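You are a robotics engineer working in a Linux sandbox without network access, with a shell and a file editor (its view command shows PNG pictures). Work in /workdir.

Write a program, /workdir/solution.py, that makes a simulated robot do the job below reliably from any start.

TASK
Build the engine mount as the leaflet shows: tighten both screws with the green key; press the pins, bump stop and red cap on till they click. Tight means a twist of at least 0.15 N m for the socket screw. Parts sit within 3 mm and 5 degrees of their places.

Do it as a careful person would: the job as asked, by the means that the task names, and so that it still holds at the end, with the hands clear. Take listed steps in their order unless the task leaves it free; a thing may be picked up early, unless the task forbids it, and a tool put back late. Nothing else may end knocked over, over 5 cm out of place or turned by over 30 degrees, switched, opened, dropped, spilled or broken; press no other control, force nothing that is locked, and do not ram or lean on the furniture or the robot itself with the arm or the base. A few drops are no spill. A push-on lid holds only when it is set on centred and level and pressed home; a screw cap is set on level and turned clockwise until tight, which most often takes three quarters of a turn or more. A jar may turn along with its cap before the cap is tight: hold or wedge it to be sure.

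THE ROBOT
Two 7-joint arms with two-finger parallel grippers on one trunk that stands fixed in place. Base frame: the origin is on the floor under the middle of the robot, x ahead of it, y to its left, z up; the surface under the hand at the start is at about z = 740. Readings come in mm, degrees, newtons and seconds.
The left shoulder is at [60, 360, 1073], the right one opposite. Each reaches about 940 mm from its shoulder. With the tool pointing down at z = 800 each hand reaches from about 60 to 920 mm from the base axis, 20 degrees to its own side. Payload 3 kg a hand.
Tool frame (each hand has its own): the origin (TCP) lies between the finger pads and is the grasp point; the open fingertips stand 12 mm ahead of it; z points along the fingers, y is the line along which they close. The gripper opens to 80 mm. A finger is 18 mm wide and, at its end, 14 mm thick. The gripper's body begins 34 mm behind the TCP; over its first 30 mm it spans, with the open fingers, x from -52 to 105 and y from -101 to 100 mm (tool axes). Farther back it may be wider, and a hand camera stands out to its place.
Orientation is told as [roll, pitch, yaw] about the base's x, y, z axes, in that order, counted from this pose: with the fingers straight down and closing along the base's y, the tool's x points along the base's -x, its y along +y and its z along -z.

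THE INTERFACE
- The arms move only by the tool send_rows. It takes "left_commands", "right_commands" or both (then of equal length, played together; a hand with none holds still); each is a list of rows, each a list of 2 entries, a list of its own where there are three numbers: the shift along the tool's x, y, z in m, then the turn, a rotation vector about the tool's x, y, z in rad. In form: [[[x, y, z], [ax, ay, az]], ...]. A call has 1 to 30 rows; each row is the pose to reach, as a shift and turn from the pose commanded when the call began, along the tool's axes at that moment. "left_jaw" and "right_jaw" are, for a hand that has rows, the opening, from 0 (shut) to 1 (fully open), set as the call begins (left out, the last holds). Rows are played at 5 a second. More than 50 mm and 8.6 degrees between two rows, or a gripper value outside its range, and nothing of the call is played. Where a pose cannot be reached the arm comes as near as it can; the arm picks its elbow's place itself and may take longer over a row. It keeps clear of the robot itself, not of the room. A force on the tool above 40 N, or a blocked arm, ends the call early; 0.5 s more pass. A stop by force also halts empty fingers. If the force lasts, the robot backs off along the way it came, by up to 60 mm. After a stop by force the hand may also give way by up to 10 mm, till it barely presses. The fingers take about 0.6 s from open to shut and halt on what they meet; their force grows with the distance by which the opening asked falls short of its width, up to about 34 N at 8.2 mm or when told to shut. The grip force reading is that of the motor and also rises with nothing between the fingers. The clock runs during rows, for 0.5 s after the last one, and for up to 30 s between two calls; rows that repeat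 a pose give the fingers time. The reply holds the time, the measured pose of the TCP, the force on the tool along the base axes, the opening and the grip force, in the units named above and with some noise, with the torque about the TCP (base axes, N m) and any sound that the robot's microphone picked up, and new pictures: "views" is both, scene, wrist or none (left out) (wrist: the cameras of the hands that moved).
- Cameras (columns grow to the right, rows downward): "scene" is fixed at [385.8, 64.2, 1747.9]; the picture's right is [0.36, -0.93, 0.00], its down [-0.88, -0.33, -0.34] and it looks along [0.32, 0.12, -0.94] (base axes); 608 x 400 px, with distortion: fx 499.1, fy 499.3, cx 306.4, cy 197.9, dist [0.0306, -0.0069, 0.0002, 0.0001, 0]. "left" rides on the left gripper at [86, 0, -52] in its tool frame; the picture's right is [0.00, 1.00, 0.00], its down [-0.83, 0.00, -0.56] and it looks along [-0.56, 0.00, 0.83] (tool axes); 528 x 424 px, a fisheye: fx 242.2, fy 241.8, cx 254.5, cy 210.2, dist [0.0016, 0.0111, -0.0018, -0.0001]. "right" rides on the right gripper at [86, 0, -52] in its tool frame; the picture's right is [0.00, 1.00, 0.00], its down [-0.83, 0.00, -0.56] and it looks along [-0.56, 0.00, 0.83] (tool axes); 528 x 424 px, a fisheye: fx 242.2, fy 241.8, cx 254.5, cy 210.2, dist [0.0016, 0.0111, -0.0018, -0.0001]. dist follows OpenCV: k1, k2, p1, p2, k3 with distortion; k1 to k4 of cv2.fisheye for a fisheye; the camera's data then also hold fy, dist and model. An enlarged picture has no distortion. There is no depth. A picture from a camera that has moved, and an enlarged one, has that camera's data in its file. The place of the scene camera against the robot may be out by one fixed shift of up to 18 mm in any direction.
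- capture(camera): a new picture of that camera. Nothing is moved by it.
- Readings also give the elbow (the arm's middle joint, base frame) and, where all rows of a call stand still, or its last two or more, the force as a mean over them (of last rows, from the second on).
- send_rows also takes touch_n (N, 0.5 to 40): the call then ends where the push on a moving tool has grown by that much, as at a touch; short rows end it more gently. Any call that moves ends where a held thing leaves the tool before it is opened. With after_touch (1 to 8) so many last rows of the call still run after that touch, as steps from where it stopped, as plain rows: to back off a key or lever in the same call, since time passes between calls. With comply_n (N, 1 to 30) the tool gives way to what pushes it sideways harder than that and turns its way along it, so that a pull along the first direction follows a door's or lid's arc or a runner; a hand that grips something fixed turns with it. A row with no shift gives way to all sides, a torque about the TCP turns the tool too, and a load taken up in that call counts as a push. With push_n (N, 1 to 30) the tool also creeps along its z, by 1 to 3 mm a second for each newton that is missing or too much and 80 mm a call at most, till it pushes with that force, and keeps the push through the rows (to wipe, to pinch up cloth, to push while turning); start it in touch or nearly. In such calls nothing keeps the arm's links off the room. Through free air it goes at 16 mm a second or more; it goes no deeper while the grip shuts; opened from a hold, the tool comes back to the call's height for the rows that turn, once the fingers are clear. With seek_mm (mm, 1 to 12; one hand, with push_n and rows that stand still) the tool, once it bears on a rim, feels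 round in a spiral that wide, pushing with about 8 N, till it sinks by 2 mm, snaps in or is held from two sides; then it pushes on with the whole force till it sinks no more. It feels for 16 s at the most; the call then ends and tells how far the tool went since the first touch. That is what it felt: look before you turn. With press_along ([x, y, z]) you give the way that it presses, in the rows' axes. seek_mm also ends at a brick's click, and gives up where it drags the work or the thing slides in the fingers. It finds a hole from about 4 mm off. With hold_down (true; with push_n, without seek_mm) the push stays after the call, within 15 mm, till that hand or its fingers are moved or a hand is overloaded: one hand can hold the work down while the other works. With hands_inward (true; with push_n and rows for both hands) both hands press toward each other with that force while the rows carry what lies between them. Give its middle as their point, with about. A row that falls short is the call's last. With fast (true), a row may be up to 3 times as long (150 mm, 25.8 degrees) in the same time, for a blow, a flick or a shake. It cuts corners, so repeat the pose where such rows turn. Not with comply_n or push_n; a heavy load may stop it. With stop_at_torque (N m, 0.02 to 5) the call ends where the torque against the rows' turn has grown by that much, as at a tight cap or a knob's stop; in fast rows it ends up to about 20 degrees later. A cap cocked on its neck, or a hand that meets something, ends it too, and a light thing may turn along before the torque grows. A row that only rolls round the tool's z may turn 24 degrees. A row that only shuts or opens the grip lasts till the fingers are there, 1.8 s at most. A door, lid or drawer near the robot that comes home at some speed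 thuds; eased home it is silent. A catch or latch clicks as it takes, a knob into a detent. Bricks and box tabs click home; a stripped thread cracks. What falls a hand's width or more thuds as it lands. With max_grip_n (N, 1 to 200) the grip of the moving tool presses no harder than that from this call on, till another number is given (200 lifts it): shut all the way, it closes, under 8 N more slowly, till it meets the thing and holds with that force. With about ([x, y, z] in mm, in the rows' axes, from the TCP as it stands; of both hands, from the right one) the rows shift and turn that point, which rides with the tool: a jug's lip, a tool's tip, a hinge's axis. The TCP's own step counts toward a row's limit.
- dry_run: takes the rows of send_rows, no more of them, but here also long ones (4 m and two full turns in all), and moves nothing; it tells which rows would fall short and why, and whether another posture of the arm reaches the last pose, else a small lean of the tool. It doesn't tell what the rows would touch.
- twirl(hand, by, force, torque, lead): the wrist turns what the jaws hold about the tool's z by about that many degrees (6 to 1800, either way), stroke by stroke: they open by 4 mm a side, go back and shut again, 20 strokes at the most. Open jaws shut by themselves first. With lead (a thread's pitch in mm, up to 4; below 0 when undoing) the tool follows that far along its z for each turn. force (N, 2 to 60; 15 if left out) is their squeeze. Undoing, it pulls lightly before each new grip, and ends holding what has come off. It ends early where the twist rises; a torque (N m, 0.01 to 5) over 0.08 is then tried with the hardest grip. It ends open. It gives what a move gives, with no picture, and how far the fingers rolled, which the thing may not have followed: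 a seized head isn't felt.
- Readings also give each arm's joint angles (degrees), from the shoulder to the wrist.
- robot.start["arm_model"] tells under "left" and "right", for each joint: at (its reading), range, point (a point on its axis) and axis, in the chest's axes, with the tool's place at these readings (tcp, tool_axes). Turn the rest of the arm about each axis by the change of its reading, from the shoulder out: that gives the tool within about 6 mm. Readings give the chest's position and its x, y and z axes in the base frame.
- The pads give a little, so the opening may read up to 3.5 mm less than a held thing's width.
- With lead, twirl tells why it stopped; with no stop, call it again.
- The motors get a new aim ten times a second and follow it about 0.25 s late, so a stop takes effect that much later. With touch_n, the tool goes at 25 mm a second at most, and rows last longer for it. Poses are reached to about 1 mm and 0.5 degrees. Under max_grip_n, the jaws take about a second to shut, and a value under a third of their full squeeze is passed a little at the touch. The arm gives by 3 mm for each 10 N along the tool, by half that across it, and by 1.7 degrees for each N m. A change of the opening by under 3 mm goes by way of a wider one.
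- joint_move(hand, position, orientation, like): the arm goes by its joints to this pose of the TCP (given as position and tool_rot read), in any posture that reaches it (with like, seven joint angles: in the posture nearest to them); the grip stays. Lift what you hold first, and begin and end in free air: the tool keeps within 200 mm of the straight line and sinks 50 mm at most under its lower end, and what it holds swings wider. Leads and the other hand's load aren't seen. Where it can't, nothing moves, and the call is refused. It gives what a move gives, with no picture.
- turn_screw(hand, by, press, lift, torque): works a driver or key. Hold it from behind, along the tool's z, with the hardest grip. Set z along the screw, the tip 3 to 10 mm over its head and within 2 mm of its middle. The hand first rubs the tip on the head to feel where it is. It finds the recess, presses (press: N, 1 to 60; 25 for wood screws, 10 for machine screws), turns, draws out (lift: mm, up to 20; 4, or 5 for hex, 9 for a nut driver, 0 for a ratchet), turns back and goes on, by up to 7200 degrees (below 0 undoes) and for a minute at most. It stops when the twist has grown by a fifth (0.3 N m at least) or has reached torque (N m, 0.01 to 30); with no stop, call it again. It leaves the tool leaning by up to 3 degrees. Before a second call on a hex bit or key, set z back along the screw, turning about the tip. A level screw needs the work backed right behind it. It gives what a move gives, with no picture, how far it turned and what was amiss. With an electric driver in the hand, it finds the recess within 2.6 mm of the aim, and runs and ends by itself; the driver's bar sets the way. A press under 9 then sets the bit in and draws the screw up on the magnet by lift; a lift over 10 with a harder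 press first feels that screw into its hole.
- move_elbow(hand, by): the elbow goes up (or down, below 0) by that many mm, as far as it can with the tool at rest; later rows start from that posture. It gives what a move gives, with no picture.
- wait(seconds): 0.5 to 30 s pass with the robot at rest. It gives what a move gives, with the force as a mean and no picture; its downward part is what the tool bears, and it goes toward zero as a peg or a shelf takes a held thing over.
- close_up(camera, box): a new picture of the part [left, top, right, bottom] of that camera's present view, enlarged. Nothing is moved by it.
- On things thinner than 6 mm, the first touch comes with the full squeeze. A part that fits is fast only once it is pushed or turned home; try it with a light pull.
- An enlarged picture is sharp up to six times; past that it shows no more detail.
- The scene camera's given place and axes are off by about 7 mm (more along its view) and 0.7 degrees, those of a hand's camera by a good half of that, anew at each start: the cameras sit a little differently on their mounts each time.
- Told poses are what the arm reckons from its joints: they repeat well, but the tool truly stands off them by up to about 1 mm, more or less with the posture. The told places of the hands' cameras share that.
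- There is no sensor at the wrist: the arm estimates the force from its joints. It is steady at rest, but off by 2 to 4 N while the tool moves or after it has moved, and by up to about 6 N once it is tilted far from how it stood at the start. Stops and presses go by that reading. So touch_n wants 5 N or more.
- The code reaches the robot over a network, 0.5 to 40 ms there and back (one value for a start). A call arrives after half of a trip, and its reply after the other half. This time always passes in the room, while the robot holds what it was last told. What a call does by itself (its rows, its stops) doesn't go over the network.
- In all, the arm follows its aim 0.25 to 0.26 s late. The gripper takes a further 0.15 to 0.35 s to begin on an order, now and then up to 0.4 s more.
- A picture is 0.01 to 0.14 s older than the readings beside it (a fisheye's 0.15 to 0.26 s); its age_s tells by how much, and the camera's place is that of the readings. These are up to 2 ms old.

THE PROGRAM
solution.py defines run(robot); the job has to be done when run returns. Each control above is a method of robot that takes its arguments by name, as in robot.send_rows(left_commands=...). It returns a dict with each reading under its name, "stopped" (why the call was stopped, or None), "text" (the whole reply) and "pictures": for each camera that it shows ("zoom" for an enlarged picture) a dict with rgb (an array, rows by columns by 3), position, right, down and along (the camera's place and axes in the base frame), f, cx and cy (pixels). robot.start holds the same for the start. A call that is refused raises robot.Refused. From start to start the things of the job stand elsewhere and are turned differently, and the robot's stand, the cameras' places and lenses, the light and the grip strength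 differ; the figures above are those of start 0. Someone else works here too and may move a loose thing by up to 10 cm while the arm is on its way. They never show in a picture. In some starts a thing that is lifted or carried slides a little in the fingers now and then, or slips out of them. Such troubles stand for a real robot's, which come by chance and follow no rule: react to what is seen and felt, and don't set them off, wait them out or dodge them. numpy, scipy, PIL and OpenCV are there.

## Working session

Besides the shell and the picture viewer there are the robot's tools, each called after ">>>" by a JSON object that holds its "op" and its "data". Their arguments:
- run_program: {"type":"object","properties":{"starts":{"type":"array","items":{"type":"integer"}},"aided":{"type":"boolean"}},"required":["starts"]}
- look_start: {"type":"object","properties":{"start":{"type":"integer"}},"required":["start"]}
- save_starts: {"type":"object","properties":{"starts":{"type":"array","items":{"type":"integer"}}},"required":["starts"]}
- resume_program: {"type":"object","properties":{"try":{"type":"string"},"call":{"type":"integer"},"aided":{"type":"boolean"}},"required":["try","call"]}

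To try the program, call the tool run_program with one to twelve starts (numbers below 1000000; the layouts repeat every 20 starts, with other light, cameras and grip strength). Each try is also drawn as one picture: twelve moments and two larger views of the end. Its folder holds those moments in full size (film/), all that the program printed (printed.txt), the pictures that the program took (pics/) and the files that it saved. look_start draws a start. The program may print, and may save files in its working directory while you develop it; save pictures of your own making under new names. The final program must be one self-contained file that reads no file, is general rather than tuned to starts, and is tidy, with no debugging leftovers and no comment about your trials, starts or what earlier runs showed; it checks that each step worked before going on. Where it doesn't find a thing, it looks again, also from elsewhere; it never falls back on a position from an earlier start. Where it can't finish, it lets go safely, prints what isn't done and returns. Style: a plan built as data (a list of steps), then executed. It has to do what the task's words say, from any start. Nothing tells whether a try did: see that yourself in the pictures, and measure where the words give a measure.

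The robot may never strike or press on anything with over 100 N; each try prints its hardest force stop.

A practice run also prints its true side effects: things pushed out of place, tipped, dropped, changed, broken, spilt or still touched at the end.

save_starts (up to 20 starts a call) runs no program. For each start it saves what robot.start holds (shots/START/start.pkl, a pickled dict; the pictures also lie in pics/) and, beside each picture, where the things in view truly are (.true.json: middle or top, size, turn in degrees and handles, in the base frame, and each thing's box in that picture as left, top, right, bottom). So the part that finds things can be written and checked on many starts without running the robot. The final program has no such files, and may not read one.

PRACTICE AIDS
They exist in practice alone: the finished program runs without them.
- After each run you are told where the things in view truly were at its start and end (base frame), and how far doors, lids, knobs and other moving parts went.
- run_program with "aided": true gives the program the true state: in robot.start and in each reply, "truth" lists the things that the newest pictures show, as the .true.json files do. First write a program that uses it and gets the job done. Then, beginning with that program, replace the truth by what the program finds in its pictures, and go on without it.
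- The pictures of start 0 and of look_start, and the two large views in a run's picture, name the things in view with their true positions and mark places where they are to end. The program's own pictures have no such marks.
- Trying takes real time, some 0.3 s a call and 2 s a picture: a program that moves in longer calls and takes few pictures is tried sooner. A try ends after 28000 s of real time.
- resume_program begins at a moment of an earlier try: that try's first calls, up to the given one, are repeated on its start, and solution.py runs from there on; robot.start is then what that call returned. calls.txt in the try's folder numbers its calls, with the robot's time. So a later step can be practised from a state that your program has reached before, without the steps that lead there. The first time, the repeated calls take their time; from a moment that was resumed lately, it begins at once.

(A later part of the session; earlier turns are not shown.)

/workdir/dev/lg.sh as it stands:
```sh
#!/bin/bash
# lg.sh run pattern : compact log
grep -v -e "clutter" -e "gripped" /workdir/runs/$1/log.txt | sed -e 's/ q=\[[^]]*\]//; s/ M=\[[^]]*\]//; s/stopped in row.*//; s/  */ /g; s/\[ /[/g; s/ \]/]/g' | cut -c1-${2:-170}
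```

>>> {"op": "run_program", "data": {"starts": [70,71,72,73,74,75,76,77,78,79,82,85], "aided": true}}

```text
start 70: the program ran to its end; ended at 1129 s after 520 calls; force stops 0; side effects: none; picture: runs/039_start70/film.png
truly, at the start (base frame, mm): rubber ring middle [739.0, -123.0, 745.0], turned 178.0 degrees; rubber ring middle [785.0, 243.0, 745.0], turned -42.0 degrees; rubber ring middle [607.0, 196.0, 745.0], turned 37.0 degrees; rubber ring middle [688.0, 201.0, 745.0], turned -73.0 degrees; mount bush middle [849.0, 164.0, 756.0], turned -145.0 degrees; mount bush middle [710.0, 86.0, 756.0], turned 28.0 degrees; cast mount arm middle [609.0, -63.0, 756.0], turned 25.0 degrees; ribbed top plate middle [632.0, -442.0, 748.0], turned -16.0 degrees; socket screw middle [714.0, -291.0, 754.0], turned -90.0 degrees; socket screw middle [714.0, -335.0, 754.0], turned -90.0 degrees; locating pin middle [714.0, -379.0, 761.0], turned -90.0 degrees; locating pin middle [762.0, -335.0, 761.0], turned -90.0 degrees; orange bump stop middle [762.0, -291.0, 761.0], turned -90.0 degrees; red thread cap middle [810.0, 77.0, 750.0], turned -179.0 degrees; green t-handle key middle [858.0, -330.0, 792.0], turned -90.0 degrees
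truly, at the end (base frame, mm): rubber ring middle [818.0, -64.0, 765.0], turned 8.0 degrees; rubber ring middle [818.0, -64.0, 807.0], turned -122.0 degrees; rubber ring middle [817.0, -154.0, 807.0], turned 7.0 degrees; rubber ring middle [818.0, -154.0, 765.0], turned -153.0 degrees; mount bush middle [817.0, -154.0, 786.0], turned 55.0 degrees; mount bush middle [818.0, -64.0, 786.0], turned 37.0 degrees; cast mount arm middle [793.0, -109.0, 786.0], turned -90.0 degrees; ribbed top plate middle [652.0, -268.0, 748.0], turned 19.0 degrees; socket screw middle [714.0, -291.0, 754.0], turned -78.0 degrees; socket screw middle [714.0, -335.0, 754.0], turned -90.0 degrees; locating pin middle [714.0, -379.0, 761.0], turned -90.0 degrees; locating pin middle [762.0, -335.0, 761.0], turned -90.0 degrees; orange bump stop middle [762.0, -291.0, 761.0], turned -90.0 degrees; red thread cap middle [810.0, 77.0, 750.0], turned -179.0 degrees; red plug middle [770.0, 443.0, 763.0], turned 90.0 degrees; red plug middle [770.0, 497.0, 763.0], turned 90.0 degrees
fit the plate: the fingers missed the plate
fit the plate: the fingers missed the plate
fit the plate: the fingers missed the plate
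fit the plate: the fingers missed the plate
fit the plate: the hand was stopped on its way up
FAILED 9 fit the plate

start 71: the simulator could not run this start; take another

start 72: the program ran to its end; ended at 2353 s after 995 calls; force stops 0; side effects: none; picture: runs/039_start72/film.png
truly, at the start (base frame, mm): rubber ring middle [579.0, 140.0, 745.0], turned -18.0 degrees; rubber ring middle [659.0, 84.0, 745.0], turned -107.0 degrees; rubber ring middle [723.0, 242.0, 745.0], turned 177.0 degrees; rubber ring middle [758.0, 332.0, 745.0], turned -36.0 degrees; mount bush middle [799.0, 224.0, 756.0], turned 0.0 degrees; mount bush middle [723.0, 109.0, 756.0], turned -164.0 degrees; cast mount arm middle [671.0, -33.0, 756.0], turned 2.0 degrees; ribbed top plate middle [601.0, -250.0, 748.0], turned 84.0 degrees; socket screw middle [714.0, -191.0, 754.0], turned -90.0 degrees; socket screw middle [714.0, -235.0, 754.0], turned -90.0 degrees; locating pin middle [714.0, -279.0, 761.0], turned -90.0 degrees; locating pin middle [762.0, -235.0, 761.0], turned -90.0 degrees; orange bump stop middle [762.0, -191.0, 761.0], turned -90.0 degrees; red thread cap middle [914.0, 204.0, 750.0], turned -65.0 degrees; green t-handle key middle [858.0, -230.0, 792.0], turned -90.0 degrees; green plug middle [770.0, 433.0, 763.0], turned 90.0 degrees
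truly, at the end (base frame, mm): rubber ring middle [818.0, -54.0, 765.0], turned -139.0 degrees; rubber ring middle [818.0, 36.0, 765.0], turned -157.0 degrees; rubber ring middle [818.0, 36.0, 807.0], turned 86.0 degrees; rubber ring middle [817.0, -54.0, 807.0], turned -117.0 degrees; mount bush middle [818.0, 36.0, 786.0], turned -52.0 degrees; mount bush middle [817.0, -54.0, 786.0], turned -179.0 degrees; cast mount arm middle [793.0, -8.0, 786.0], turned -91.0 degrees; ribbed top plate middle [819.0, -9.0, 821.0], turned -90.0 degrees; socket screw middle [818.0, 36.0, 822.0], turned 146.0 degrees; socket screw middle [818.0, -54.0, 822.0], turned 35.0 degrees; locating pin middle [714.0, -279.0, 761.0], turned -90.0 degrees; locating pin middle [762.0, -235.0, 761.0], turned -90.0 degrees; orange bump stop middle [762.0, -191.0, 761.0], turned -90.0 degrees; red thread cap middle [914.0, 204.0, 750.0], turned -65.0 degrees; green plug middle [770.0, 433.0, 763.0], turned 90.0 degrees; green plug middle [770.0, 487.0, 763.0], turned 90.0 degrees
fit the screw 1: the hand was stopped on its way
fit the screw 2: the hand was stopped on its way
key 1: the fingers missed the key
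key 1: the hands find no way to take the fallen key
key 1: the hands find no way to take the fallen key
key 1: the hands find no way to take the fallen key
key 1: the hands find no way to take the fallen key
FAILED 12 key 1

start 73: the program ran to its end; ended at 2426 s after 1048 calls; force stops 0; side effects: none; picture: runs/039_start73/film.png
truly, at the start (base frame, mm): rubber ring middle [597.0, 101.0, 745.0], turned -140.0 degrees; rubber ring middle [651.0, 264.0, 745.0], turned -10.0 degrees; rubber ring middle [892.0, 94.0, 745.0], turned -12.0 degrees; rubber ring middle [770.0, 80.0, 745.0], turned 170.0 degrees; mount bush middle [707.0, 188.0, 756.0], turned -105.0 degrees; mount bush middle [812.0, 245.0, 756.0], turned -117.0 degrees; cast mount arm middle [638.0, -87.0, 756.0], turned -139.0 degrees; ribbed top plate middle [612.0, -384.0, 748.0], turned -60.0 degrees; socket screw middle [714.0, -291.0, 754.0], turned -90.0 degrees; socket screw middle [714.0, -335.0, 754.0], turned -90.0 degrees; locating pin middle [714.0, -379.0, 761.0], turned -90.0 degrees; locating pin middle [762.0, -335.0, 761.0], turned -90.0 degrees; orange bump stop middle [762.0, -291.0, 761.0], turned -90.0 degrees; red thread cap middle [722.0, 54.0, 750.0], turned -90.0 degrees; green plug middle [770.0, 333.0, 763.0], turned 90.0 degrees; green t-handle key middle [858.0, -330.0, 792.0], turned -90.0 degrees
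truly, at the end (base frame, mm): rubber ring middle [818.0, -154.0, 765.0], turned -176.0 degrees; rubber ring middle [818.0, -154.0, 808.0], turned 132.0 degrees; rubber ring middle [818.0, -64.0, 808.0], turned -13.0 degrees; rubber ring middle [819.0, -64.0, 765.0], turned 118.0 degrees; mount bush middle [818.0, -64.0, 786.0], turned 147.0 degrees; mount bush middle [818.0, -155.0, 786.0], turned -88.0 degrees; cast mount arm middle [793.0, -109.0, 785.0], turned -90.0 degrees; ribbed top plate middle [817.0, -109.0, 821.0], turned 89.0 degrees; socket screw middle [818.0, -64.0, 822.0], turned 67.0 degrees; socket screw middle [818.0, -154.0, 822.0], turned 47.0 degrees; locating pin middle [714.0, -379.0, 761.0], turned -90.0 degrees; locating pin middle [766.0, -61.0, 786.0], turned 20.0 degrees; orange bump stop middle [762.0, -291.0, 761.0], turned -90.0 degrees; red thread cap middle [632.0, 85.0, 750.0], turned 148.0 degrees; red plug middle [770.0, 443.0, 763.0], turned 90.0 degrees; red plug middle [770.0, 497.0, 763.0], turned 90.0 degrees
fit the upper ring 2: the hand was stopped on its way
press on the pin 2: the pin is no longer where it was
press on the pin 2: the pin is no longer where it was
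press on the pin 2: the pin is no longer where it was
press on the pin 2: the pin is no longer where it was
press on the pin 2: the pin is no longer where it was
press on the pin 2: the pin is no longer where it was
FAILED 16 press on the pin 2

start 74: the program ran to its end; ended at 1902 s after 773 calls; force stops 0; side effects: none; picture: runs/039_start74/film.png
truly, at the start (base frame, mm): rubber ring middle [735.0, 195.0, 745.0], turned -62.0 degrees; rubber ring middle [913.0, 201.0, 745.0], turned 57.0 degrees; rubber ring middle [733.0, 123.0, 745.0], turned 6.0 degrees; rubber ring middle [825.0, 153.0, 745.0], turned 177.0 degrees; mount bush middle [732.0, 5.0, 756.0], turned 83.0 degrees; mount bush middle [672.0, 55.0, 756.0], turned 10.0 degrees; cast mount arm middle [706.0, -97.0, 756.0], turned 162.0 degrees; ribbed top plate middle [721.0, -453.0, 748.0], turned -145.0 degrees; socket screw middle [764.0, -241.0, 754.0], turned -90.0 degrees; socket screw middle [764.0, -285.0, 754.0], turned -90.0 degrees; locating pin middle [764.0, -329.0, 761.0], turned -90.0 degrees; locating pin middle [812.0, -285.0, 761.0], turned -90.0 degrees; orange bump stop middle [812.0, -241.0, 761.0], turned -90.0 degrees; red thread cap middle [718.0, -224.0, 750.0], turned 162.0 degrees; green t-handle key middle [908.0, -280.0, 792.0], turned -90.0 degrees
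truly, at the end (base frame, mm): rubber ring middle [868.0, -105.0, 765.0], turned -43.0 degrees; rubber ring middle [868.0, -105.0, 807.0], turned 147.0 degrees; rubber ring middle [869.0, -15.0, 765.0], turned -65.0 degrees; rubber ring middle [868.0, -15.0, 807.0], turned 116.0 degrees; mount bush middle [868.0, -15.0, 786.0], turned -6.0 degrees; mount bush middle [868.0, -105.0, 786.0], turned -86.0 degrees; cast mount arm middle [843.0, -60.0, 786.0], turned -90.0 degrees; ribbed top plate middle [869.0, -60.0, 821.0], turned -90.0 degrees; socket screw middle [868.0, -15.0, 822.0], turned -158.0 degrees; socket screw middle [868.0, -105.0, 822.0], turned 150.0 degrees; locating pin middle [764.0, -329.0, 761.0], turned -90.0 degrees; locating pin middle [812.0, -285.0, 761.0], turned -90.0 degrees; orange bump stop middle [812.0, -241.0, 761.0], turned -90.0 degrees; red thread cap middle [718.0, -224.0, 750.0], turned 162.0 degrees; green plug middle [820.0, 437.0, 763.0], turned 90.0 degrees; red plug middle [820.0, 493.0, 763.0], turned 90.0 degrees
fit the bush 2: the hand was stopped on its way up
key 1: the key is no longer where it was
key 1: the key is no longer where it was
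key 1: the fingers missed the key
key 1: the key is no longer where it was
key 1: the key is no longer where it was
FAILED 12 key 1

start 75: the simulator could not run this start; take another

start 76: the program did not end by itself; ended at 379 s after 169 calls; force stops 0; side effects: none; picture: runs/039_start76/film.png
truly, at the start (base frame, mm): rubber ring middle [723.0, 207.0, 745.0], turned 143.0 degrees; rubber ring middle [915.0, 171.0, 745.0], turned -43.0 degrees; rubber ring middle [754.0, 56.0, 745.0], turned -119.0 degrees; rubber ring middle [622.0, 85.0, 745.0], turned 145.0 degrees; mount bush middle [742.0, -94.0, 756.0], turned -21.0 degrees; mount bush middle [692.0, 133.0, 756.0], turned -29.0 degrees; cast mount arm middle [630.0, -116.0, 756.0], turned -10.0 degrees; ribbed top plate middle [619.0, -371.0, 748.0], turned -153.0 degrees; socket screw middle [714.0, -291.0, 754.0], turned -90.0 degrees; socket screw middle [714.0, -335.0, 754.0], turned -90.0 degrees; locating pin middle [714.0, -379.0, 761.0], turned -90.0 degrees; locating pin middle [762.0, -335.0, 761.0], turned -90.0 degrees; orange bump stop middle [762.0, -291.0, 761.0], turned -90.0 degrees; red thread cap middle [634.0, 15.0, 750.0], turned -167.0 degrees; green plug middle [770.0, 333.0, 763.0], turned 90.0 degrees; green plug middle [770.0, 387.0, 763.0], turned 90.0 degrees
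truly, at the end (base frame, mm): rubber ring middle [723.0, 207.0, 745.0], turned 143.0 degrees; rubber ring middle [915.0, 171.0, 745.0], turned -43.0 degrees; rubber ring middle [818.0, -65.0, 765.0], turned -128.0 degrees; rubber ring middle [818.0, -155.0, 765.0], turned -25.0 degrees; mount bush middle [729.0, -28.0, 756.0], turned -16.0 degrees; mount bush middle [692.0, 133.0, 756.0], turned -29.0 degrees; cast mount arm middle [630.0, -116.0, 756.0], turned -10.0 degrees; ribbed top plate middle [619.0, -371.0, 748.0], turned -153.0 degrees; socket screw middle [714.0, -291.0, 754.0], turned -90.0 degrees; socket screw middle [714.0, -335.0, 754.0], turned -90.0 degrees; locating pin middle [714.0, -379.0, 761.0], turned -90.0 degrees; locating pin middle [762.0, -335.0, 761.0], turned -90.0 degrees; orange bump stop middle [762.0, -291.0, 761.0], turned -90.0 degrees; red thread cap middle [634.0, 15.0, 750.0], turned -167.0 degrees; mount foot middle [818.0, -110.0, 782.0], turned -90.0 degrees; green t-handle key middle [858.0, -330.0, 792.0], turned -90.0 degrees
fit the bush 1: the bush is no longer where it was

start 77: the program did not end by itself; ended at 249 s after 121 calls; force stops 0; side effects: none; picture: runs/039_start77/film.png
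truly, at the start (base frame, mm): rubber ring middle [926.0, 260.0, 745.0], turned -67.0 degrees; rubber ring middle [625.0, 219.0, 745.0], turned 12.0 degrees; rubber ring middle [828.0, 158.0, 745.0], turned 86.0 degrees; rubber ring middle [807.0, 66.0, 745.0], turned -136.0 degrees; mount bush middle [611.0, 120.0, 756.0], turned 178.0 degrees; mount bush middle [729.0, 45.0, 756.0], turned 11.0 degrees; cast mount arm middle [658.0, -80.0, 756.0], turned -90.0 degrees; ribbed top plate middle [615.0, -236.0, 748.0], turned -64.0 degrees; socket screw middle [714.0, -291.0, 754.0], turned -90.0 degrees; socket screw middle [714.0, -335.0, 754.0], turned -90.0 degrees; locating pin middle [714.0, -379.0, 761.0], turned -90.0 degrees; locating pin middle [762.0, -335.0, 761.0], turned -90.0 degrees; orange bump stop middle [762.0, -291.0, 761.0], turned -90.0 degrees; red thread cap middle [840.0, -491.0, 750.0], turned 59.0 degrees; green plug middle [770.0, 333.0, 763.0], turned 90.0 degrees; green plug middle [770.0, 387.0, 763.0], turned 90.0 degrees
truly, at the end (base frame, mm): rubber ring middle [926.0, 260.0, 745.0], turned -67.0 degrees; rubber ring middle [625.0, 219.0, 745.0], turned 12.0 degrees; rubber ring middle [828.0, 158.0, 745.0], turned 86.0 degrees; rubber ring middle [861.0, 63.0, 745.0], turned -136.0 degrees; mount bush middle [611.0, 120.0, 756.0], turned 178.0 degrees; mount bush middle [729.0, 45.0, 756.0], turned 11.0 degrees; cast mount arm middle [658.0, -80.0, 756.0], turned -90.0 degrees; ribbed top plate middle [615.0, -236.0, 748.0], turned -64.0 degrees; socket screw middle [714.0, -291.0, 754.0], turned -90.0 degrees; socket screw middle [714.0, -335.0, 754.0], turned -90.0 degrees; locating pin middle [714.0, -379.0, 761.0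], turned -90.0 degrees; locating pin middle [762.0, -335.0, 761.0], turned -90.0 degrees; orange bump stop middle [762.0, -291.0, 761.0], turned -90.0 degrees; red thread cap middle [840.0, -491.0, 750.0], turned 59.0 degrees; mount foot middle [818.0, -110.0, 782.0], turned -90.0 degrees; green t-handle key middle [858.0, -330.0, 792.0], turned -90.0 degrees
fit the lower ring 1: the ring is no longer where it was

start 78: the simulator could not run this start; take another

start 79: the program ran to its end; ended at 3369 s after 1522 calls; force stops 0; side effects: none; picture: runs/039_start79/film.png
truly, at the start (base frame, mm): rubber ring middle [833.0, 260.0, 745.0], turned -168.0 degrees; rubber ring middle [610.0, 201.0, 745.0], turned 8.0 degrees; rubber ring middle [695.0, 354.0, 745.0], turned -144.0 degrees; rubber ring middle [740.0, 285.0, 745.0], turned -87.0 degrees; mount bush middle [876.0, 432.0, 756.0], turned 177.0 degrees; mount bush middle [704.0, 214.0, 756.0], turned 51.0 degrees; cast mount arm middle [673.0, 70.0, 756.0], turned -3.0 degrees; ribbed top plate middle [590.0, -225.0, 748.0], turned 95.0 degrees; socket screw middle [714.0, -141.0, 754.0], turned -90.0 degrees; socket screw middle [714.0, -185.0, 754.0], turned -90.0 degrees; locating pin middle [714.0, -229.0, 761.0], turned -90.0 degrees; locating pin middle [762.0, -185.0, 761.0], turned -90.0 degrees; orange bump stop middle [762.0, -141.0, 761.0], turned -90.0 degrees; red thread cap middle [671.0, -65.0, 750.0], turned -27.0 degrees; green t-handle key middle [858.0, -180.0, 792.0], turned -90.0 degrees; mount foot middle [818.0, 40.0, 782.0], turned -90.0 degrees
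truly, at the end (base frame, mm): rubber ring middle [819.0, 85.0, 765.0], turned 152.0 degrees; rubber ring middle [819.0, -5.0, 765.0], turned -76.0 degrees; rubber ring middle [819.0, -5.0, 808.0], turned 116.0 degrees; rubber ring middle [819.0, 85.0, 808.0], turned -137.0 degrees; mount bush middle [818.0, -5.0, 786.0], turned 121.0 degrees; mount bush middle [819.0, 85.0, 786.0], turned 24.0 degrees; cast mount arm middle [794.0, 40.0, 786.0], turned -90.0 degrees; ribbed top plate middle [818.0, 40.0, 821.0], turned 89.0 degrees; socket screw middle [818.0, 85.0, 822.0], turned 171.0 degrees; socket screw middle [818.0, -5.0, 822.0], turned 137.0 degrees; locating pin middle [766.0, -8.0, 786.0], turned 4.0 degrees; locating pin middle [766.0, 88.0, 786.0], turned -17.0 degrees; orange bump stop middle [766.0, 56.0, 787.0], turned 20.0 degrees; red thread cap middle [765.0, 22.0, 792.0], turned 76.0 degrees; green plug middle [770.0, 483.0, 763.0], turned 90.0 degrees; green plug middle [770.0, 537.0, 763.0], turned 90.0 degrees
press on the pin 2: the hand was stopped on its way
press on the bump stop: the hand was stopped on its way
press on the bump stop: the hand was stopped on its way up

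start 82: the program ran to its end; ended at 1000 s after 378 calls; force stops 0; side effects: none; picture: runs/039_start82/film.png
truly, at the start (base frame, mm): rubber ring middle [733.0, -119.0, 745.0], turned -80.0 degrees; rubber ring middle [729.0, 18.0, 745.0], turned 64.0 degrees; rubber ring middle [635.0, 195.0, 745.0], turned 79.0 degrees; rubber ring middle [662.0, 120.0, 745.0], turned -23.0 degrees; mount bush middle [767.0, 94.0, 756.0], turned -23.0 degrees; mount bush middle [821.0, 84.0, 756.0], turned -60.0 degrees; cast mount arm middle [624.0, -91.0, 756.0], turned 177.0 degrees; ribbed top plate middle [684.0, -268.0, 748.0], turned -176.0 degrees; socket screw middle [714.0, -341.0, 754.0], turned -90.0 degrees; socket screw middle [714.0, -385.0, 754.0], turned -90.0 degrees; locating pin middle [714.0, -429.0, 761.0], turned -90.0 degrees; locating pin middle [762.0, -385.0, 761.0], turned -90.0 degrees; orange bump stop middle [762.0, -341.0, 761.0], turned -90.0 degrees; red thread cap middle [809.0, -550.0, 750.0], turned -139.0 degrees; green plug middle [770.0, 283.0, 763.0], turned 90.0 degrees; green plug middle [770.0, 337.0, 763.0], turned 90.0 degrees
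truly, at the end (base frame, mm): rubber ring middle [817.0, -115.0, 765.0], turned 91.0 degrees; rubber ring middle [817.0, -205.0, 765.0], turned -31.0 degrees; rubber ring middle [635.0, 195.0, 745.0], turned 79.0 degrees; rubber ring middle [662.0, 120.0, 745.0], turned -23.0 degrees; mount bush middle [767.0, 94.0, 756.0], turned -23.0 degrees; mount bush middle [918.0, 94.0, 754.0], turned -55.0 degrees; cast mount arm middle [624.0, -91.0, 756.0], turned 177.0 degrees; ribbed top plate middle [684.0, -268.0, 748.0], turned -176.0 degrees; socket screw middle [714.0, -341.0, 754.0], turned -90.0 degrees; socket screw middle [714.0, -385.0, 754.0], turned -90.0 degrees; locating pin middle [714.0, -429.0, 761.0], turned -90.0 degrees; locating pin middle [762.0, -385.0, 761.0], turned -90.0 degrees; orange bump stop middle [762.0, -341.0, 761.0], turned -90.0 degrees; red thread cap middle [809.0, -550.0, 750.0], turned -139.0 degrees; red plug middle [770.0, 447.0, 763.0], turned 90.0 degrees; red plug middle [770.0, 393.0, 763.0], turned 90.0 degrees
fit the bush 1: the hand was stopped on its way
fit the bush 1: the hands find no way to take the fallen bush
fit the bush 1: the hands find no way to take the fallen bush
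fit the bush 1: the hands find no way to take the fallen bush
fit the bush 1: the hands find no way to take the fallen bush
fit the bush 1: the hands find no way to take the fallen bush
FAILED 3 fit the bush 1

start 85: the simulator could not run this start; take another
```

```bash
cd /workdir; for s in 76 77; do tail -3 runs/039_start$s/printed.txt | cut -c1-300; tail -3 runs/039_start$s/log.txt | cut -c1-250; tail -2 runs/039_start$s/calls.txt | cut -c1-200; done; ls runs | grep 039; df -h /workdir | tail -1; free -g; du -sh runs; cat src/55_fallen.py
```

```text
fit the bush 1: the bush is no longer where it was
[156] tray screw 0.74[ 713.82 -291.38] 0.68[ 713.79 -335.29] 0.23[ 713.84 -379.09]
[156] tray pin 0.70[ 713.83 -379.23] 0.67[ 761.72 -335.37] 0.01[ 758.53 -381.21]
[156] clutter
168 378.7 s wait
169 378.9 s close_up
fit the lower ring 1: the ring is no longer where it was
[108] tray screw 0.68[ 714.3  -290.41] 0.63[ 714.4  -334.28] 0.22[ 763.8  -334.23]
[108] tray pin 0.66[ 762.21 -334.31] 0.63[ 714.51 -378.18] 0.04[ 761.46 -376.51]
[108] clutter
120 249.4 s wait
121 249.4 s close_up
039_start70
039_start71
039_start72
039_start73
039_start74
039_start75
039_start76
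039_start77
039_start78
039_start79
039_start82
039_start85
/dev/vda        252G   11G   71G  14% /
               total        used        free      shared  buff/cache   available
Mem:               3           0           3           0           0           3
Swap:              0           0           0
9.4G	runs


# ---------------------------------------------------------------- things that have fallen

def edge_maps(pictures, things):
    """For each picture, the steepness of its edges over each cell, and which cells it sees past the movable things."""
    blocks = [block for thing in things if thing.kind.grips for block in thing.blocks(4)]
    behind = [CELLS + (CELLS - picture.position) * [1, 1, 0] * 12 / (picture.position[2] - TABLE - 12) for picture in pictures]
    seen = np.array([picture.sees(points, blocks) for picture, points in zip(pictures, behind)])
    return seen * [picture.sample(picture.project(CELLS + 12 * UP), picture.steepness) for picture in pictures], seen


def new_spots(kind, before, after, holes, fitted):
    """The places, likeliest for this kind first, with edges that are new but for emptied holes and fitted parts."""
    growth = after[0] - 1.3 * ndimage.maximum_filter(before[0], (1, 3, 3)) - 0.04
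    novelty = np.clip(growth, 0, 0.15).sum(0) / np.maximum(after[1].sum(0), 1.5)
    for gap in [np.linalg.norm((CELLS - hole)[..., :2], axis=-1) for hole in holes] + [part.clearance(CELLS) for part in fitted]:
        novelty[gap < 8] = 0
    novelty[np.min([np.linalg.norm((CELLS - shoulder)[..., :2], axis=-1) for shoulder in SHOULDER.values()], axis=0) > 930] = 0
    novelty = ndimage.gaussian_filter(novelty, (3 + kind.size / 5) / CELL)
    while novelty.max() > 0.01:
        spot = CELLS[np.unravel_index(novelty.argmax(), novelty.shape)]
        yield spot + 10 * UP
        novelty[np.linalg.norm(CELLS - spot, axis=-1) < 18 + kind.size] = 0


def resting(kind, point, yaw, tilt):
    """The pose of a thing that rests on the table with its waist over a point, tilted toward a bearing."""
    pose = Pose(point, spin(yaw) @ turned([0, tilt, 0])).at(-kind.waist * UP)
    return Pose(pose.position + (TABLE - Thing(kind, pose).lowest()) * UP, pose.axes)


def guess_fallen(kind, outlines, point, others):
    """Rough poses, about its waist, of a thing near this point, for each way to rest and each sector of bearings."""
    shape, step = placed(kind.shape, Pose(-kind.waist * UP)), 1.2 + kind.size / 50

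    def best(views, poses, shifts):
        places = poses[0].position + shifts
        room = np.min([other.clearance(places * [1, 1, other.kind is not kind]) for other in others], axis=0)
        return search(shape, views, poses, shifts[room >= min(room.max(), 0)], step)

    for tilt in kind.rests:
        span = 360 if tilt % 180 else max(kind.period, 1)
        for sector, lift in itertools.product(range(0, span, 30), (2, 16, 44)):
            poses = [resting(kind, point, yaw, tilt).at(kind.waist * UP) for yaw in range(sector, min(sector + 30, span), 5)]
            floor = poses[0].position[2]
            pose = best(outlines[:1], poses, grid([12 + kind.size] * 2 + [0], step) + lift * UP)
            ray = outlines[0].picture.position - pose.position
            rises = np.arange(max(floor - pose.position[2] - 1, -16), 20, step)[:, None, None] * ray / ray[2]
            yield best(outlines, [pose], (grid([step, step, 0], step) + rises).reshape(-1, 3))


def settled(thing, others):
    """A thing that shows almost on the table, or on the top of another, set right on it."""
    gaps = [other.pose.position[2] + body.top - thing.lowest() for other in others for body in other.kind.bodies
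            if body.distance(other.pose.inward(thing.pose.position)) < 5]
    gap = next((gap for gap in [TABLE - thing.lowest(), *gaps] if -1.5 < gap < 3.5), 0)
    return Thing(thing.kind, Pose(thing.pose.position + gap * UP, thing.pose.axes))


def fit_fallen(kind, pictures, point, others):
    """A thing that has come to rest somehow near this point, clear of others, and how well it shows (0 to 1).

    The first picture is from overhead.
    """
    shape, step = placed(kind.shape, Pose(-kind.waist * UP)), 1.2 + kind.size / 50
    outlines, fits = [Outlines(picture, point) for picture in pictures], [(0, 0, None)]

    def score(pose, tolerance):
        return np.mean([outline.scores(shape, pose, np.zeros((1, 3)), tolerance) for outline in outlines])

    for pose in sorted(guess_fallen(kind, outlines, point, others), key=lambda pose: -score(pose, step))[:10]:
        for lean, spacing, tolerance in ((24, 8, step), (8, 4, step / 2), (3, 1.5, 0.5)):
            leans = [pose.changed(np.array([0, 0, 0, *turn])) for turn in grid([lean, lean, 0], spacing)]
            pose = search(shape, outlines, leans, grid([2 * tolerance, 2 * tolerance, 3 * tolerance], tolerance), tolerance)
        pose, _ = refine(shape, pictures, pose, [2, 2, 2, 4, 4, 4 * (kind.period > 0)], step / 2)
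        share = 0.7 * score(pose, 0.5) + 0.3 * np.mean([agreement(shape, picture, pose) for picture in pictures])
        length = sum(len(shape(pose.inward(picture.position))) for picture in pictures)
        thing = Thing(kind, pose.at(-kind.waist * UP))
        if thing.lowest() > TABLE - 3.5:
            fits.append(((share - 0.3) * np.sqrt(length), share, settled(thing, others)))
    _, share, thing = max(fits, key=lambda fit: fit[0])
    return thing, share


def as_it_lies(thing):
    """A fallen thing as an upright one of a kind of its own, with its origin under its waist and its top toward x."""
    kind, pose, usual = thing.kind, thing.pose, min(thing.kind.grips, key=lambda grip: grip.width)
    top, waist = pose.axes[:, 2], pose.outward(kind.waist * UP)
    yaw = bearing(pose.spun(usual.turn).axes[:, 1]) - 90 if kind.period else bearing(top)
    yaw += 180 * (kind is KEY and abs(wrap(yaw - bearing(top))) > 90)
    pitch = np.degrees(np.arctan2(top @ spin(yaw)[:, 0], top[2]))
    pitch = 90 * round(pitch / 90) if abs(wrap(pitch, 90)) < 6 else pitch
    depth = min(waist[2] - thing.lowest(), 8)
    frame, period = Pose(waist - depth * UP, spin(yaw)), 360 if kind.period or pitch % 180 else 0
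    ways = {(grip.width, (grip.turn - usual.turn + turn) % 360) for grip in kind.grips if grip.place == (0, 0)
            for turn in (0, 180)[:1 + (period > 0)]}
    grips = [Grip(width, tip, turn, 0.03 * tip + 0.002 * width, leans=range(-35, 55, 5)) for width, turn in sorted(ways) for tip in (1.5, 3, depth - 2, depth) if tip > 1]
    corners = frame.inward([*thing.frame(0), *pose.outward(4 * CUBE - kind.peg * UP)])
    low, high = corners.min(0), corners.max(0)
    body = Body(high[2], (high - low)[:2] / 2, centre=(high + low)[:2] / 2, low=low[2])
    squared = Pose(depth * UP, turned([0, pitch, 0])).at(-kind.waist * UP).spun(-usual.turn)
    return Thing(Kind(kind.name, placed(kind.shape, frame.relative(pose)), [body], period, tuple(grips), inner=squared), frame)


def rough_grips(fallen):
    """Grips from any side, good enough to move a fallen thing."""
    outline, step = fallen.kind.shape(np.array([1.0, 0, 5000]))[:, :3], 22 if fallen.kind.radius > 40 else 5
    for turn, aside in itertools.product(range(0, fallen.kind.period, 15), (0, -step, step)):
        along, across, _ = (outline @ spin(turn)).T
        across = across[np.abs(along - aside) < 10.5]
        if len(across) > 10 and np.ptp(across) < 70:
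            width, place = np.ptp(across), spin(turn)[:2, :2] @ [aside, (across.min() + across.max()) / 2]
            drawback = 0.3 + 0.004 * abs(wrap(turn, 90)) + 0.05 * (aside != 0)
            yield Grip(width, 1.5, turn, drawback, tuple(place), (-15, 0, 15, 30), max(width - 5, 5))


def regarded(held, kind, other):
    """The pose of a held thing of a fallen kind, as one of another kind."""
    held = held.carrying(kind.inner)
    return held.carrying(other.inner.inverse()) if other.inner else held


def best_turnover(bench, fallen, picks, goal):
    """The best transfer by which a fallen thing, taken in one of these stances, comes to stand or lie like the goal."""
    best, askew = Transfer(0), 0.15 if len(goal.kind.rests) > 1 or goal.kind.inner else 0.45
    for pick in sorted(picks, key=lambda pick: pick.grip.drawback - pick.worth):
        tool = Pose(pick.grip.tcp(fallen.pose, pick.heading, pick.lean), tool_axes(pick.heading, pick.lean))
        held = regarded(tool.relative(Pose(fallen.pose.position, spin(pick.heading - pick.grip.turn))), fallen.kind, goal.kind)
        lean = upright_lean(held)
        for short in range(0, 19 if goal.kind.inner else 7, 2) if abs(held.axes[1, 2]) < askew and -50 < lean < 60 else ():
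            merit = 1 - pick.grip.drawback - 0.03 * short - 0.001 * abs(lean - 10)
            if pick.worth * merit > best.worth:
                raised = Thing(goal.kind, goal.pose.at(short * UP))
                headings, worths = ways_to_set(bench, pick.side, raised, held, pick.grip.width, 180)
                place = replace(pick, lean=lean, heading=headings[worths.argmax()], worth=worths.max())
                transfer = Transfer(min(pick.worth, place.worth) * merit, fallen, goal, pick, place, short)
                best = max(best, transfer, key=lambda transfer: transfer.worth)
    return best
```

```bash
cd /workdir; dmesg 2>/dev/null | grep -i -E "oom|killed" | tail -8 | cut -c1-220; for s in 71 75 78 85 76 77; do echo "-- $s"; ls -la --time-style=full-iso runs/039_start$s | awk '{print $5,$7,$9}' | tr '\n' ';' | cut -c1-400; echo; tail -2 runs/039_start$s/log.txt 2>/dev/null| cut -c1-200; done; free -m
```

```text
-- 71
  ;4096 06:37:41.732886797 .;4096 06:17:41.924842945 ..;12288 06:38:07.408887736 .link;5251 06:37:41.736886798 log.txt;108455 06:35:47.416882619 looks.pkl;4096 06:38:07.404887736 pics;48 06:36:01.850504518 printed.txt;125532 06:15:33.441535227 solution.py;12840249 06:19:48.716847580 state1.pkl;12840629 06:20:51.664849880 state2.pkl;12840748 06:21:46.416851881 state3.pkl;13085 06:19:40.774743824 v0

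[213] tray pin 0.50[ 762.04 -234.07] 0.41[ 714.09 -277.98] 0.01[ 758.94 -277.49]
[213] clutter
-- 75
  ;4096 06:37:29.212886340 .;4096 06:17:41.924842945 ..;12288 06:38:13.604887962 .link;4241 06:44:52.036902525 log.txt;99463 06:44:52.036902525 looks.pkl;4096 06:38:13.600887962 pics;0 06:17:42.316002725 printed.txt;125532 06:17:41.930937638 solution.py;12840243 06:22:39.772853831 state1.pkl;12840588 06:24:06.696857008 state2.pkl;12840866 06:35:15.196881442 state3.pkl;16765 06:22:33.981902230 v001

[170] clutter
[181] seek bush [795.5 165.  750. ] 0.72 [819.6  149.52 753.95] 89.48 153.46 740.00 #16
-- 78
  ;4096 06:37:26.388886237 .;4096 06:17:41.924842945 ..;12288 06:38:12.528887923 .link;4100 06:44:51.468902504 log.txt;93833 06:44:51.464902504 looks.pkl;4096 06:38:12.524887923 pics;0 06:17:39.686843302 printed.txt;125532 06:17:39.299110045 solution.py;12840245 06:22:39.664853828 state1.pkl;12840599 06:24:13.836857269 state2.pkl;12840743 06:34:51.788880586 state3.pkl;18209 06:22:34.305973001 v001

[166] clutter
[177] seek bush [854. 249. 750.] 0.74 [846.33 263.46 753.97] 89.28 -89.23 740.00 #16
-- 85
  ;4096 06:37:16.292885868 .;4096 06:17:41.924842945 ..;12288 06:38:01.984887538 .link;4353 06:38:13.164887946 log.txt;104506 06:38:13.156887946 looks.pkl;4096 06:38:01.984887538 pics;0 06:17:33.088842622 printed.txt;125532 06:17:32.688499619 solution.py;12840251 06:22:11.052852782 state1.pkl;12840771 06:23:27.552855578 state2.pkl;12840941 06:34:45.940880372 state3.pkl;15884 06:22:08.424886484 v00

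[174] clutter
[187] seek bush [695.36  94.4  750.  ] 0.83 [693.95  92.34 740.78] 3.40 36.82 740.00 #17
-- 76
  ;4096 06:37:31.192886412 .;4096 06:17:41.924842945 ..;3277 00:00:00.000000000 calls.txt;4096 06:37:29.520886351 film;1597983 00:00:00.000000000 film.png;3827 06:36:07.483983292 log.txt;85768 06:34:33.768879927 looks.pkl;4096 06:36:50.112884911 pics;51 06:34:33.768879927 printed.txt;125532 06:16:42.479859612 solution.py;12840243 06:21:59.592852363 state1.pkl;12840738 06:22:59.344854547 state2.pkl

[156] tray pin 0.70[ 713.83 -379.23] 0.67[ 761.72 -335.37] 0.01[ 758.53 -381.21]
[156] clutter
-- 77
  ;4096 06:34:18.884879383 .;4096 06:17:41.924842945 ..;2279 00:00:00.000000000 calls.txt;4096 06:34:18.184879358 film;1611458 00:00:00.000000000 film.png;1962 06:23:15.276855129 log.txt;13956 06:21:52.168852092 looks.pkl;4096 06:34:03.992878839 pics;57 06:21:52.172852092 printed.txt;125532 06:16:32.922243401 solution.py;12840244 06:21:18.232850851 state1.pkl;12157 06:21:09.766722330 v001_map.png;

[108] tray pin 0.66[ 762.21 -334.31] 0.63[ 714.51 -378.18] 0.04[ 761.46 -376.51]
[108] clutter
               total        used        free      shared  buff/cache   available
Mem:            3984         321        3704          13         166        3663
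Swap:              0           0           0
```

```bash
cd /workdir; for s in 70 72 73 74 82; do echo "-- $s"; dev/lg.sh 039_start$s 170 | grep -a -E "TROUBLE|STOP|SHORT|UNTANGLE|turnover|seek|DROPPED|FAILED" | tail -22; done
```

```text
-- 70
[297] == DROPPED plate [([650, -278, 750], 177)]
[297] TROUBLE dropped
[332] seek plate [650.25 -277.37 750.] 0.86 [650.38 -276.77 751.64] 3.27 -129.88 747.87 #46
[332] turnover plate 0.93 <r c199 t10 w14 tip1.5 turn0 1.00> <r c199 t10 w14 tip1.5 turn0 1.00> 0 (array([638., -150., 740.]), True)
[340] TROUBLE the fingers missed the plate
[376] seek plate [648.95 -269.18 750.] 0.87 [648.6 -269.05 750.77] 1.76 -51.92 749.59 #49
[376] turnover plate 0.88 <r c109 t10 w40 tip1.5 turn270 1.00> <r c169 t10 w40 tip1.5 turn270 1.00> 0 (array([638., -150., 740.]), True)
[384] TROUBLE the fingers missed the plate
[420] seek plate [648.46 -268.55 750.] 0.87 [648.62 -268.71 750.37] 1.83 -54.84 749.22 #52
[420] turnover plate 0.37 <r c200 t10 w14 tip1.5 turn0 0.40> <r c200 t10 w14 tip1.5 turn0 1.00> 0 (array([638., -150., 740.]), True)
[428] TROUBLE the fingers missed the plate
[464] seek plate [648.97 -268.62 750.] 0.87 [648.48 -269.08 750.52] 2.31 -64.55 749.50 #55
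[464] turnover plate 0.35 <r c110 t10 w40 tip1.5 turn270 0.40> <r c290 t10 w40 tip1.5 turn270 1.00> 0 (array([638., -150., 740.]), True)
[472] TROUBLE the fingers missed the plate
[508] seek plate [648.64 -268.96 750.] 0.87 [647.68 -269.06 750.37] 0.78 77.17 749.68 #58
[508] turnover plate 0.64 <r c199 t15 w38 tip1.5 turn0 1.00> <r c90 t15 w38 tip1.5 turn0 0.99> 0 (array([642.5 , -150. , 745.26]), False)
[518] STOP 
[518] TROUBLE the hand was stopped on its way up
[518] FAILED
-- 72
[776] seek key [714.2 -234.6 750.] 0.52 [771.35 -280.58 767.93] 96.15 82.22 747.02 #94
[785] seek key [735.33 -198.48 750.] 0.50 [805.15 -204.97 756.72] 95.02 92.07 740.00 #95
[794] seek key [756.45 -162.36 750.] 0.60 [802.2 -0.7 786.51] 106.76 -85.60 752.00 #96
[803] seek key [777.58 -126.24 750.] 0.62 [809.04 2.7 763.63] 91.41 -89.20 752.00 #97
[803] turnover key 0.21 <r c91 t50 w70 tip8 turn180 0.36> <r c360 t50 w70 tip8 turn180 0.41> 0 (array([612. , 6. , 741.11]), False)
[811] TROUBLE the fingers missed the key
[847] seek key [756.45 -162.36 750.] 0.54 [822.54 -0.26 784.99] 105.29 -89.24 752.00 #100
[856] seek key [777.58 -126.24 750.] 0.60 [767.14 -125.97 742.82] 81.65 -0.64 740.00 #101
[869] seek key [798.7 -90.12 750.] 0.60 [798.66 4.07 779.14] 82.00 -91.05 776.38 #102
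[882] seek key [819.83 -54. 750.] 0.68 [840.1 -1.08 774.12] 103.45 -46.01 742.77 #103
[882] turnover key 0 None None 0 None
[882] TROUBLE the hands find no way to take the fallen key
[919] seek key [898.19 -61.26 756.12] 0.73 [840.63 2.73 751.47] 86.89 -47.61 744.59 #105
[919] turnover key 0 None None 0 None
[919] TROUBLE the hands find no way to take the fallen key
[956] seek key [898.52 -60.7 758.13] 0.74 [841.03 2.92 759.51] 92.14 -48.09 743.91 #107
[956] turnover key 0 None None 0 None
[956] TROUBLE the hands find no way to take the fallen key
[993] seek key [898.43 -61.03 758.3] 0.73 [840.54 1.54 742.81] 80.55 -46.97 740.00 #109
[993] turnover key 0 None None 0 None
[993] TROUBLE the hands find no way to take the fallen key
[993] FAILED
-- 73
[488] TROUBLE dropped
[526] seek ring [857.98 61.56 750.] 0.96 [858.71 62.23 740.78] 2.41 155.80 740.00 #55
[564] STOP 
[564] TROUBLE the hand was stopped on its way
[601] seek ring [671.77 207.79 750.] 0.96 [671.87 207.92 740.08] 0.24 122.71 740.00 #64
[786] TROUBLE the pin is no longer where it was
[822] seek pin [713.77 -378.96 766.] 0.64 [713.98 -378.57 755.05] 2.49 -100.57 744.92 #98
[831] seek pin [720.5 -388.5 750.] 0.70 [713.92 -379.09 755.45] 0.16 -73.46 745.44 #99
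[838] TROUBLE the pin is no longer where it was
[874] seek pin [713.73 -379.09 766.] 0.63 [713.72 -379.28 755.41] 0.56 -14.81 745.37 #103
[883] seek pin [720.5 -388.5 750.] 0.70 [713.99 -378.93 755.31] 0.41 -141.08 745.30 #104
[890] TROUBLE the pin is no longer where it was
[926] seek pin [713.68 -379.13 766.] 0.63 [713.98 -379.56 754.98] 0.96 101.37 744.93 #108
[935] seek pin [722. -387. 750.] 0.68 [713.79 -379.04 755.31] 0.45 -106.29 745.28 #109
[942] TROUBLE the pin is no longer where it was
[978] seek pin [713.82 -379.12 766.] 0.64 [713.65 -379.86 755.03] 2.07 77.88 744.92 #113
[987] seek pin [720.5 -388.5 750.] 0.70 [713.98 -379.08 755.44] 0.82 -130.52 745.41 #114
[994] TROUBLE the pin is no longer where it was
[1030] seek pin [713.65 -379.04 766.] 0.65 [713.73 -379.24 755.57] 0.67 118.88 745.55 #118
[1039] seek pin [722. -387. 750.] 0.70 [713.86 -379.08 755.17] 0.11 129.94 745.16 #119
[1046] TROUBLE the pin is no longer where it was
[1046] FAILED
-- 74
[549] seek key [785.87 -247.87 750.] 0.54 [744.83 -319.71 755.38] 92.78 88.89 740.00 #73
[558] seek key [806.84 -211.95 750.] 0.56 [744.92 -312.64 759.3] 96.79 89.27 740.00 #74
[567] seek key [827.82 -176.02 750.] 0.58 [852.15 -51.57 788.21] 107.15 -91.60 752.00 #75
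[576] seek key [848.79 -140.09 750.] 0.59 [850.59 -45.76 782.44] 87.05 -92.85 777.28 #76
[576] turnover key 0.56 <r c72 t30 w28 tip1.5 turn165 0.98> <r c345 t30 w28 tip1.5 turn165 0.97> 0 (array([660. , 6. , 741.22]), False)
[580] TROUBLE the key is no longer where it was
[616] seek key [921.5 -279. 750.] 0.55 [1062.51 -215.41 770.18] 94.39 179.57 752.11 #79
[625] seek key [848.79 -140.09 750.] 0.60 [848.65 -45.3 785.83] 85.13 -90.79 783.00 #80
[634] seek key [869.76 -104.17 750.] 0.61 [857.59 -52.79 783.48] 95.29 -95.98 764.00 #81
[634] turnover key 0.16 <r c84 t50 w70 tip3 turn180 0.23> <r c180 t-40 w70 tip3 turn180 0.26> 0 (array([909.22, -279.22, 744.]), True)
[638] TROUBLE the key is no longer where it was
[674] seek key [848.79 -140.09 750.] 0.61 [849.91 -45.81 782.17] 86.30 -91.86 777.76 #84
[683] seek key [869.76 -104.17 750.] 0.60 [855.58 -52.48 786.05] 96.81 -94.64 764.30 #85
[683] turnover key 0.56 <r c73 t30 w29 tip1.5 turn165 0.98> <r c345 t30 w29 tip1.5 turn165 0.98> 0 (array([660. , 6. , 741.28]), False)
[691] TROUBLE the fingers missed the key
[727] seek key [848.79 -140.09 750.] 0.59 [849.83 -45.92 782.18] 86.66 -91.74 776.93 #88
[727] turnover key 0.22 <r c73 t30 w28 tip1.5 turn165 0.39> <r c345 t30 w28 tip1.5 turn165 0.97> 0 (array([660. , 6. , 741.25]), False)
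[731] TROUBLE the key is no longer where it was
[767] seek key [848.79 -140.09 750.] 0.60 [849.15 -45.9 782.56] 86.65 -91.15 777.46 #91
[767] turnover key 0.22 <r c74 t30 w28 tip1.5 turn165 0.39> <r c345 t30 w28 tip1.5 turn165 0.97> 0 (array([660. , 6. , 741.25]), False)
[771] TROUBLE the key is no longer where it was
[771] FAILED
-- 82
[116] == DROPPED ring [([818, -114, 765], 0), ([731, -124, 745], 0), ([635, 195, 745], 0), ([662, 120, 745], 0)]
[116] TROUBLE dropped
[151] seek ring [730.09 -124.58 750.] 0.95 [730.71 -124.05 740.32] 0.98 -48.32 740.00 #11
[191] STOP 
[191] TROUBLE the hand was stopped on its way
[228] seek bush [909.5 87. 750.] 0.75 [930.59 103.96 753.99] 89.60 -144.66 740.00 #21
[228] turnover bush 0 None None 0 None
[228] TROUBLE the hands find no way to take the fallen bush
[265] seek bush [914.27 92.39 756.13] 0.81 [930.23 103.42 754.03] 90.09 -145.05 740.00 #23
[265] turnover bush 0 None None 0 None
[265] TROUBLE the hands find no way to take the fallen bush
[302] seek bush [913.84 91.96 755.99] 0.82 [930.45 103.65 754.01] 90.07 -144.93 740.00 #25
[302] turnover bush 0 None None 0 None
[302] TROUBLE the hands find no way to take the fallen bush
[339] seek bush [914.08 92.16 755.99] 0.81 [930.33 103.27 754.11] 90.21 -145.54 740.00 #27
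[339] turnover bush 0 None None 0 None
[339] TROUBLE the hands find no way to take the fallen bush
[376] seek bush [913.84 91.95 756.04] 0.83 [930.4 103.84 753.99] 90.00 -144.52 740.00 #29
[376] turnover bush 0 None None 0 None
[376] TROUBLE the hands find no way to take the fallen bush
[376] FAILED
```

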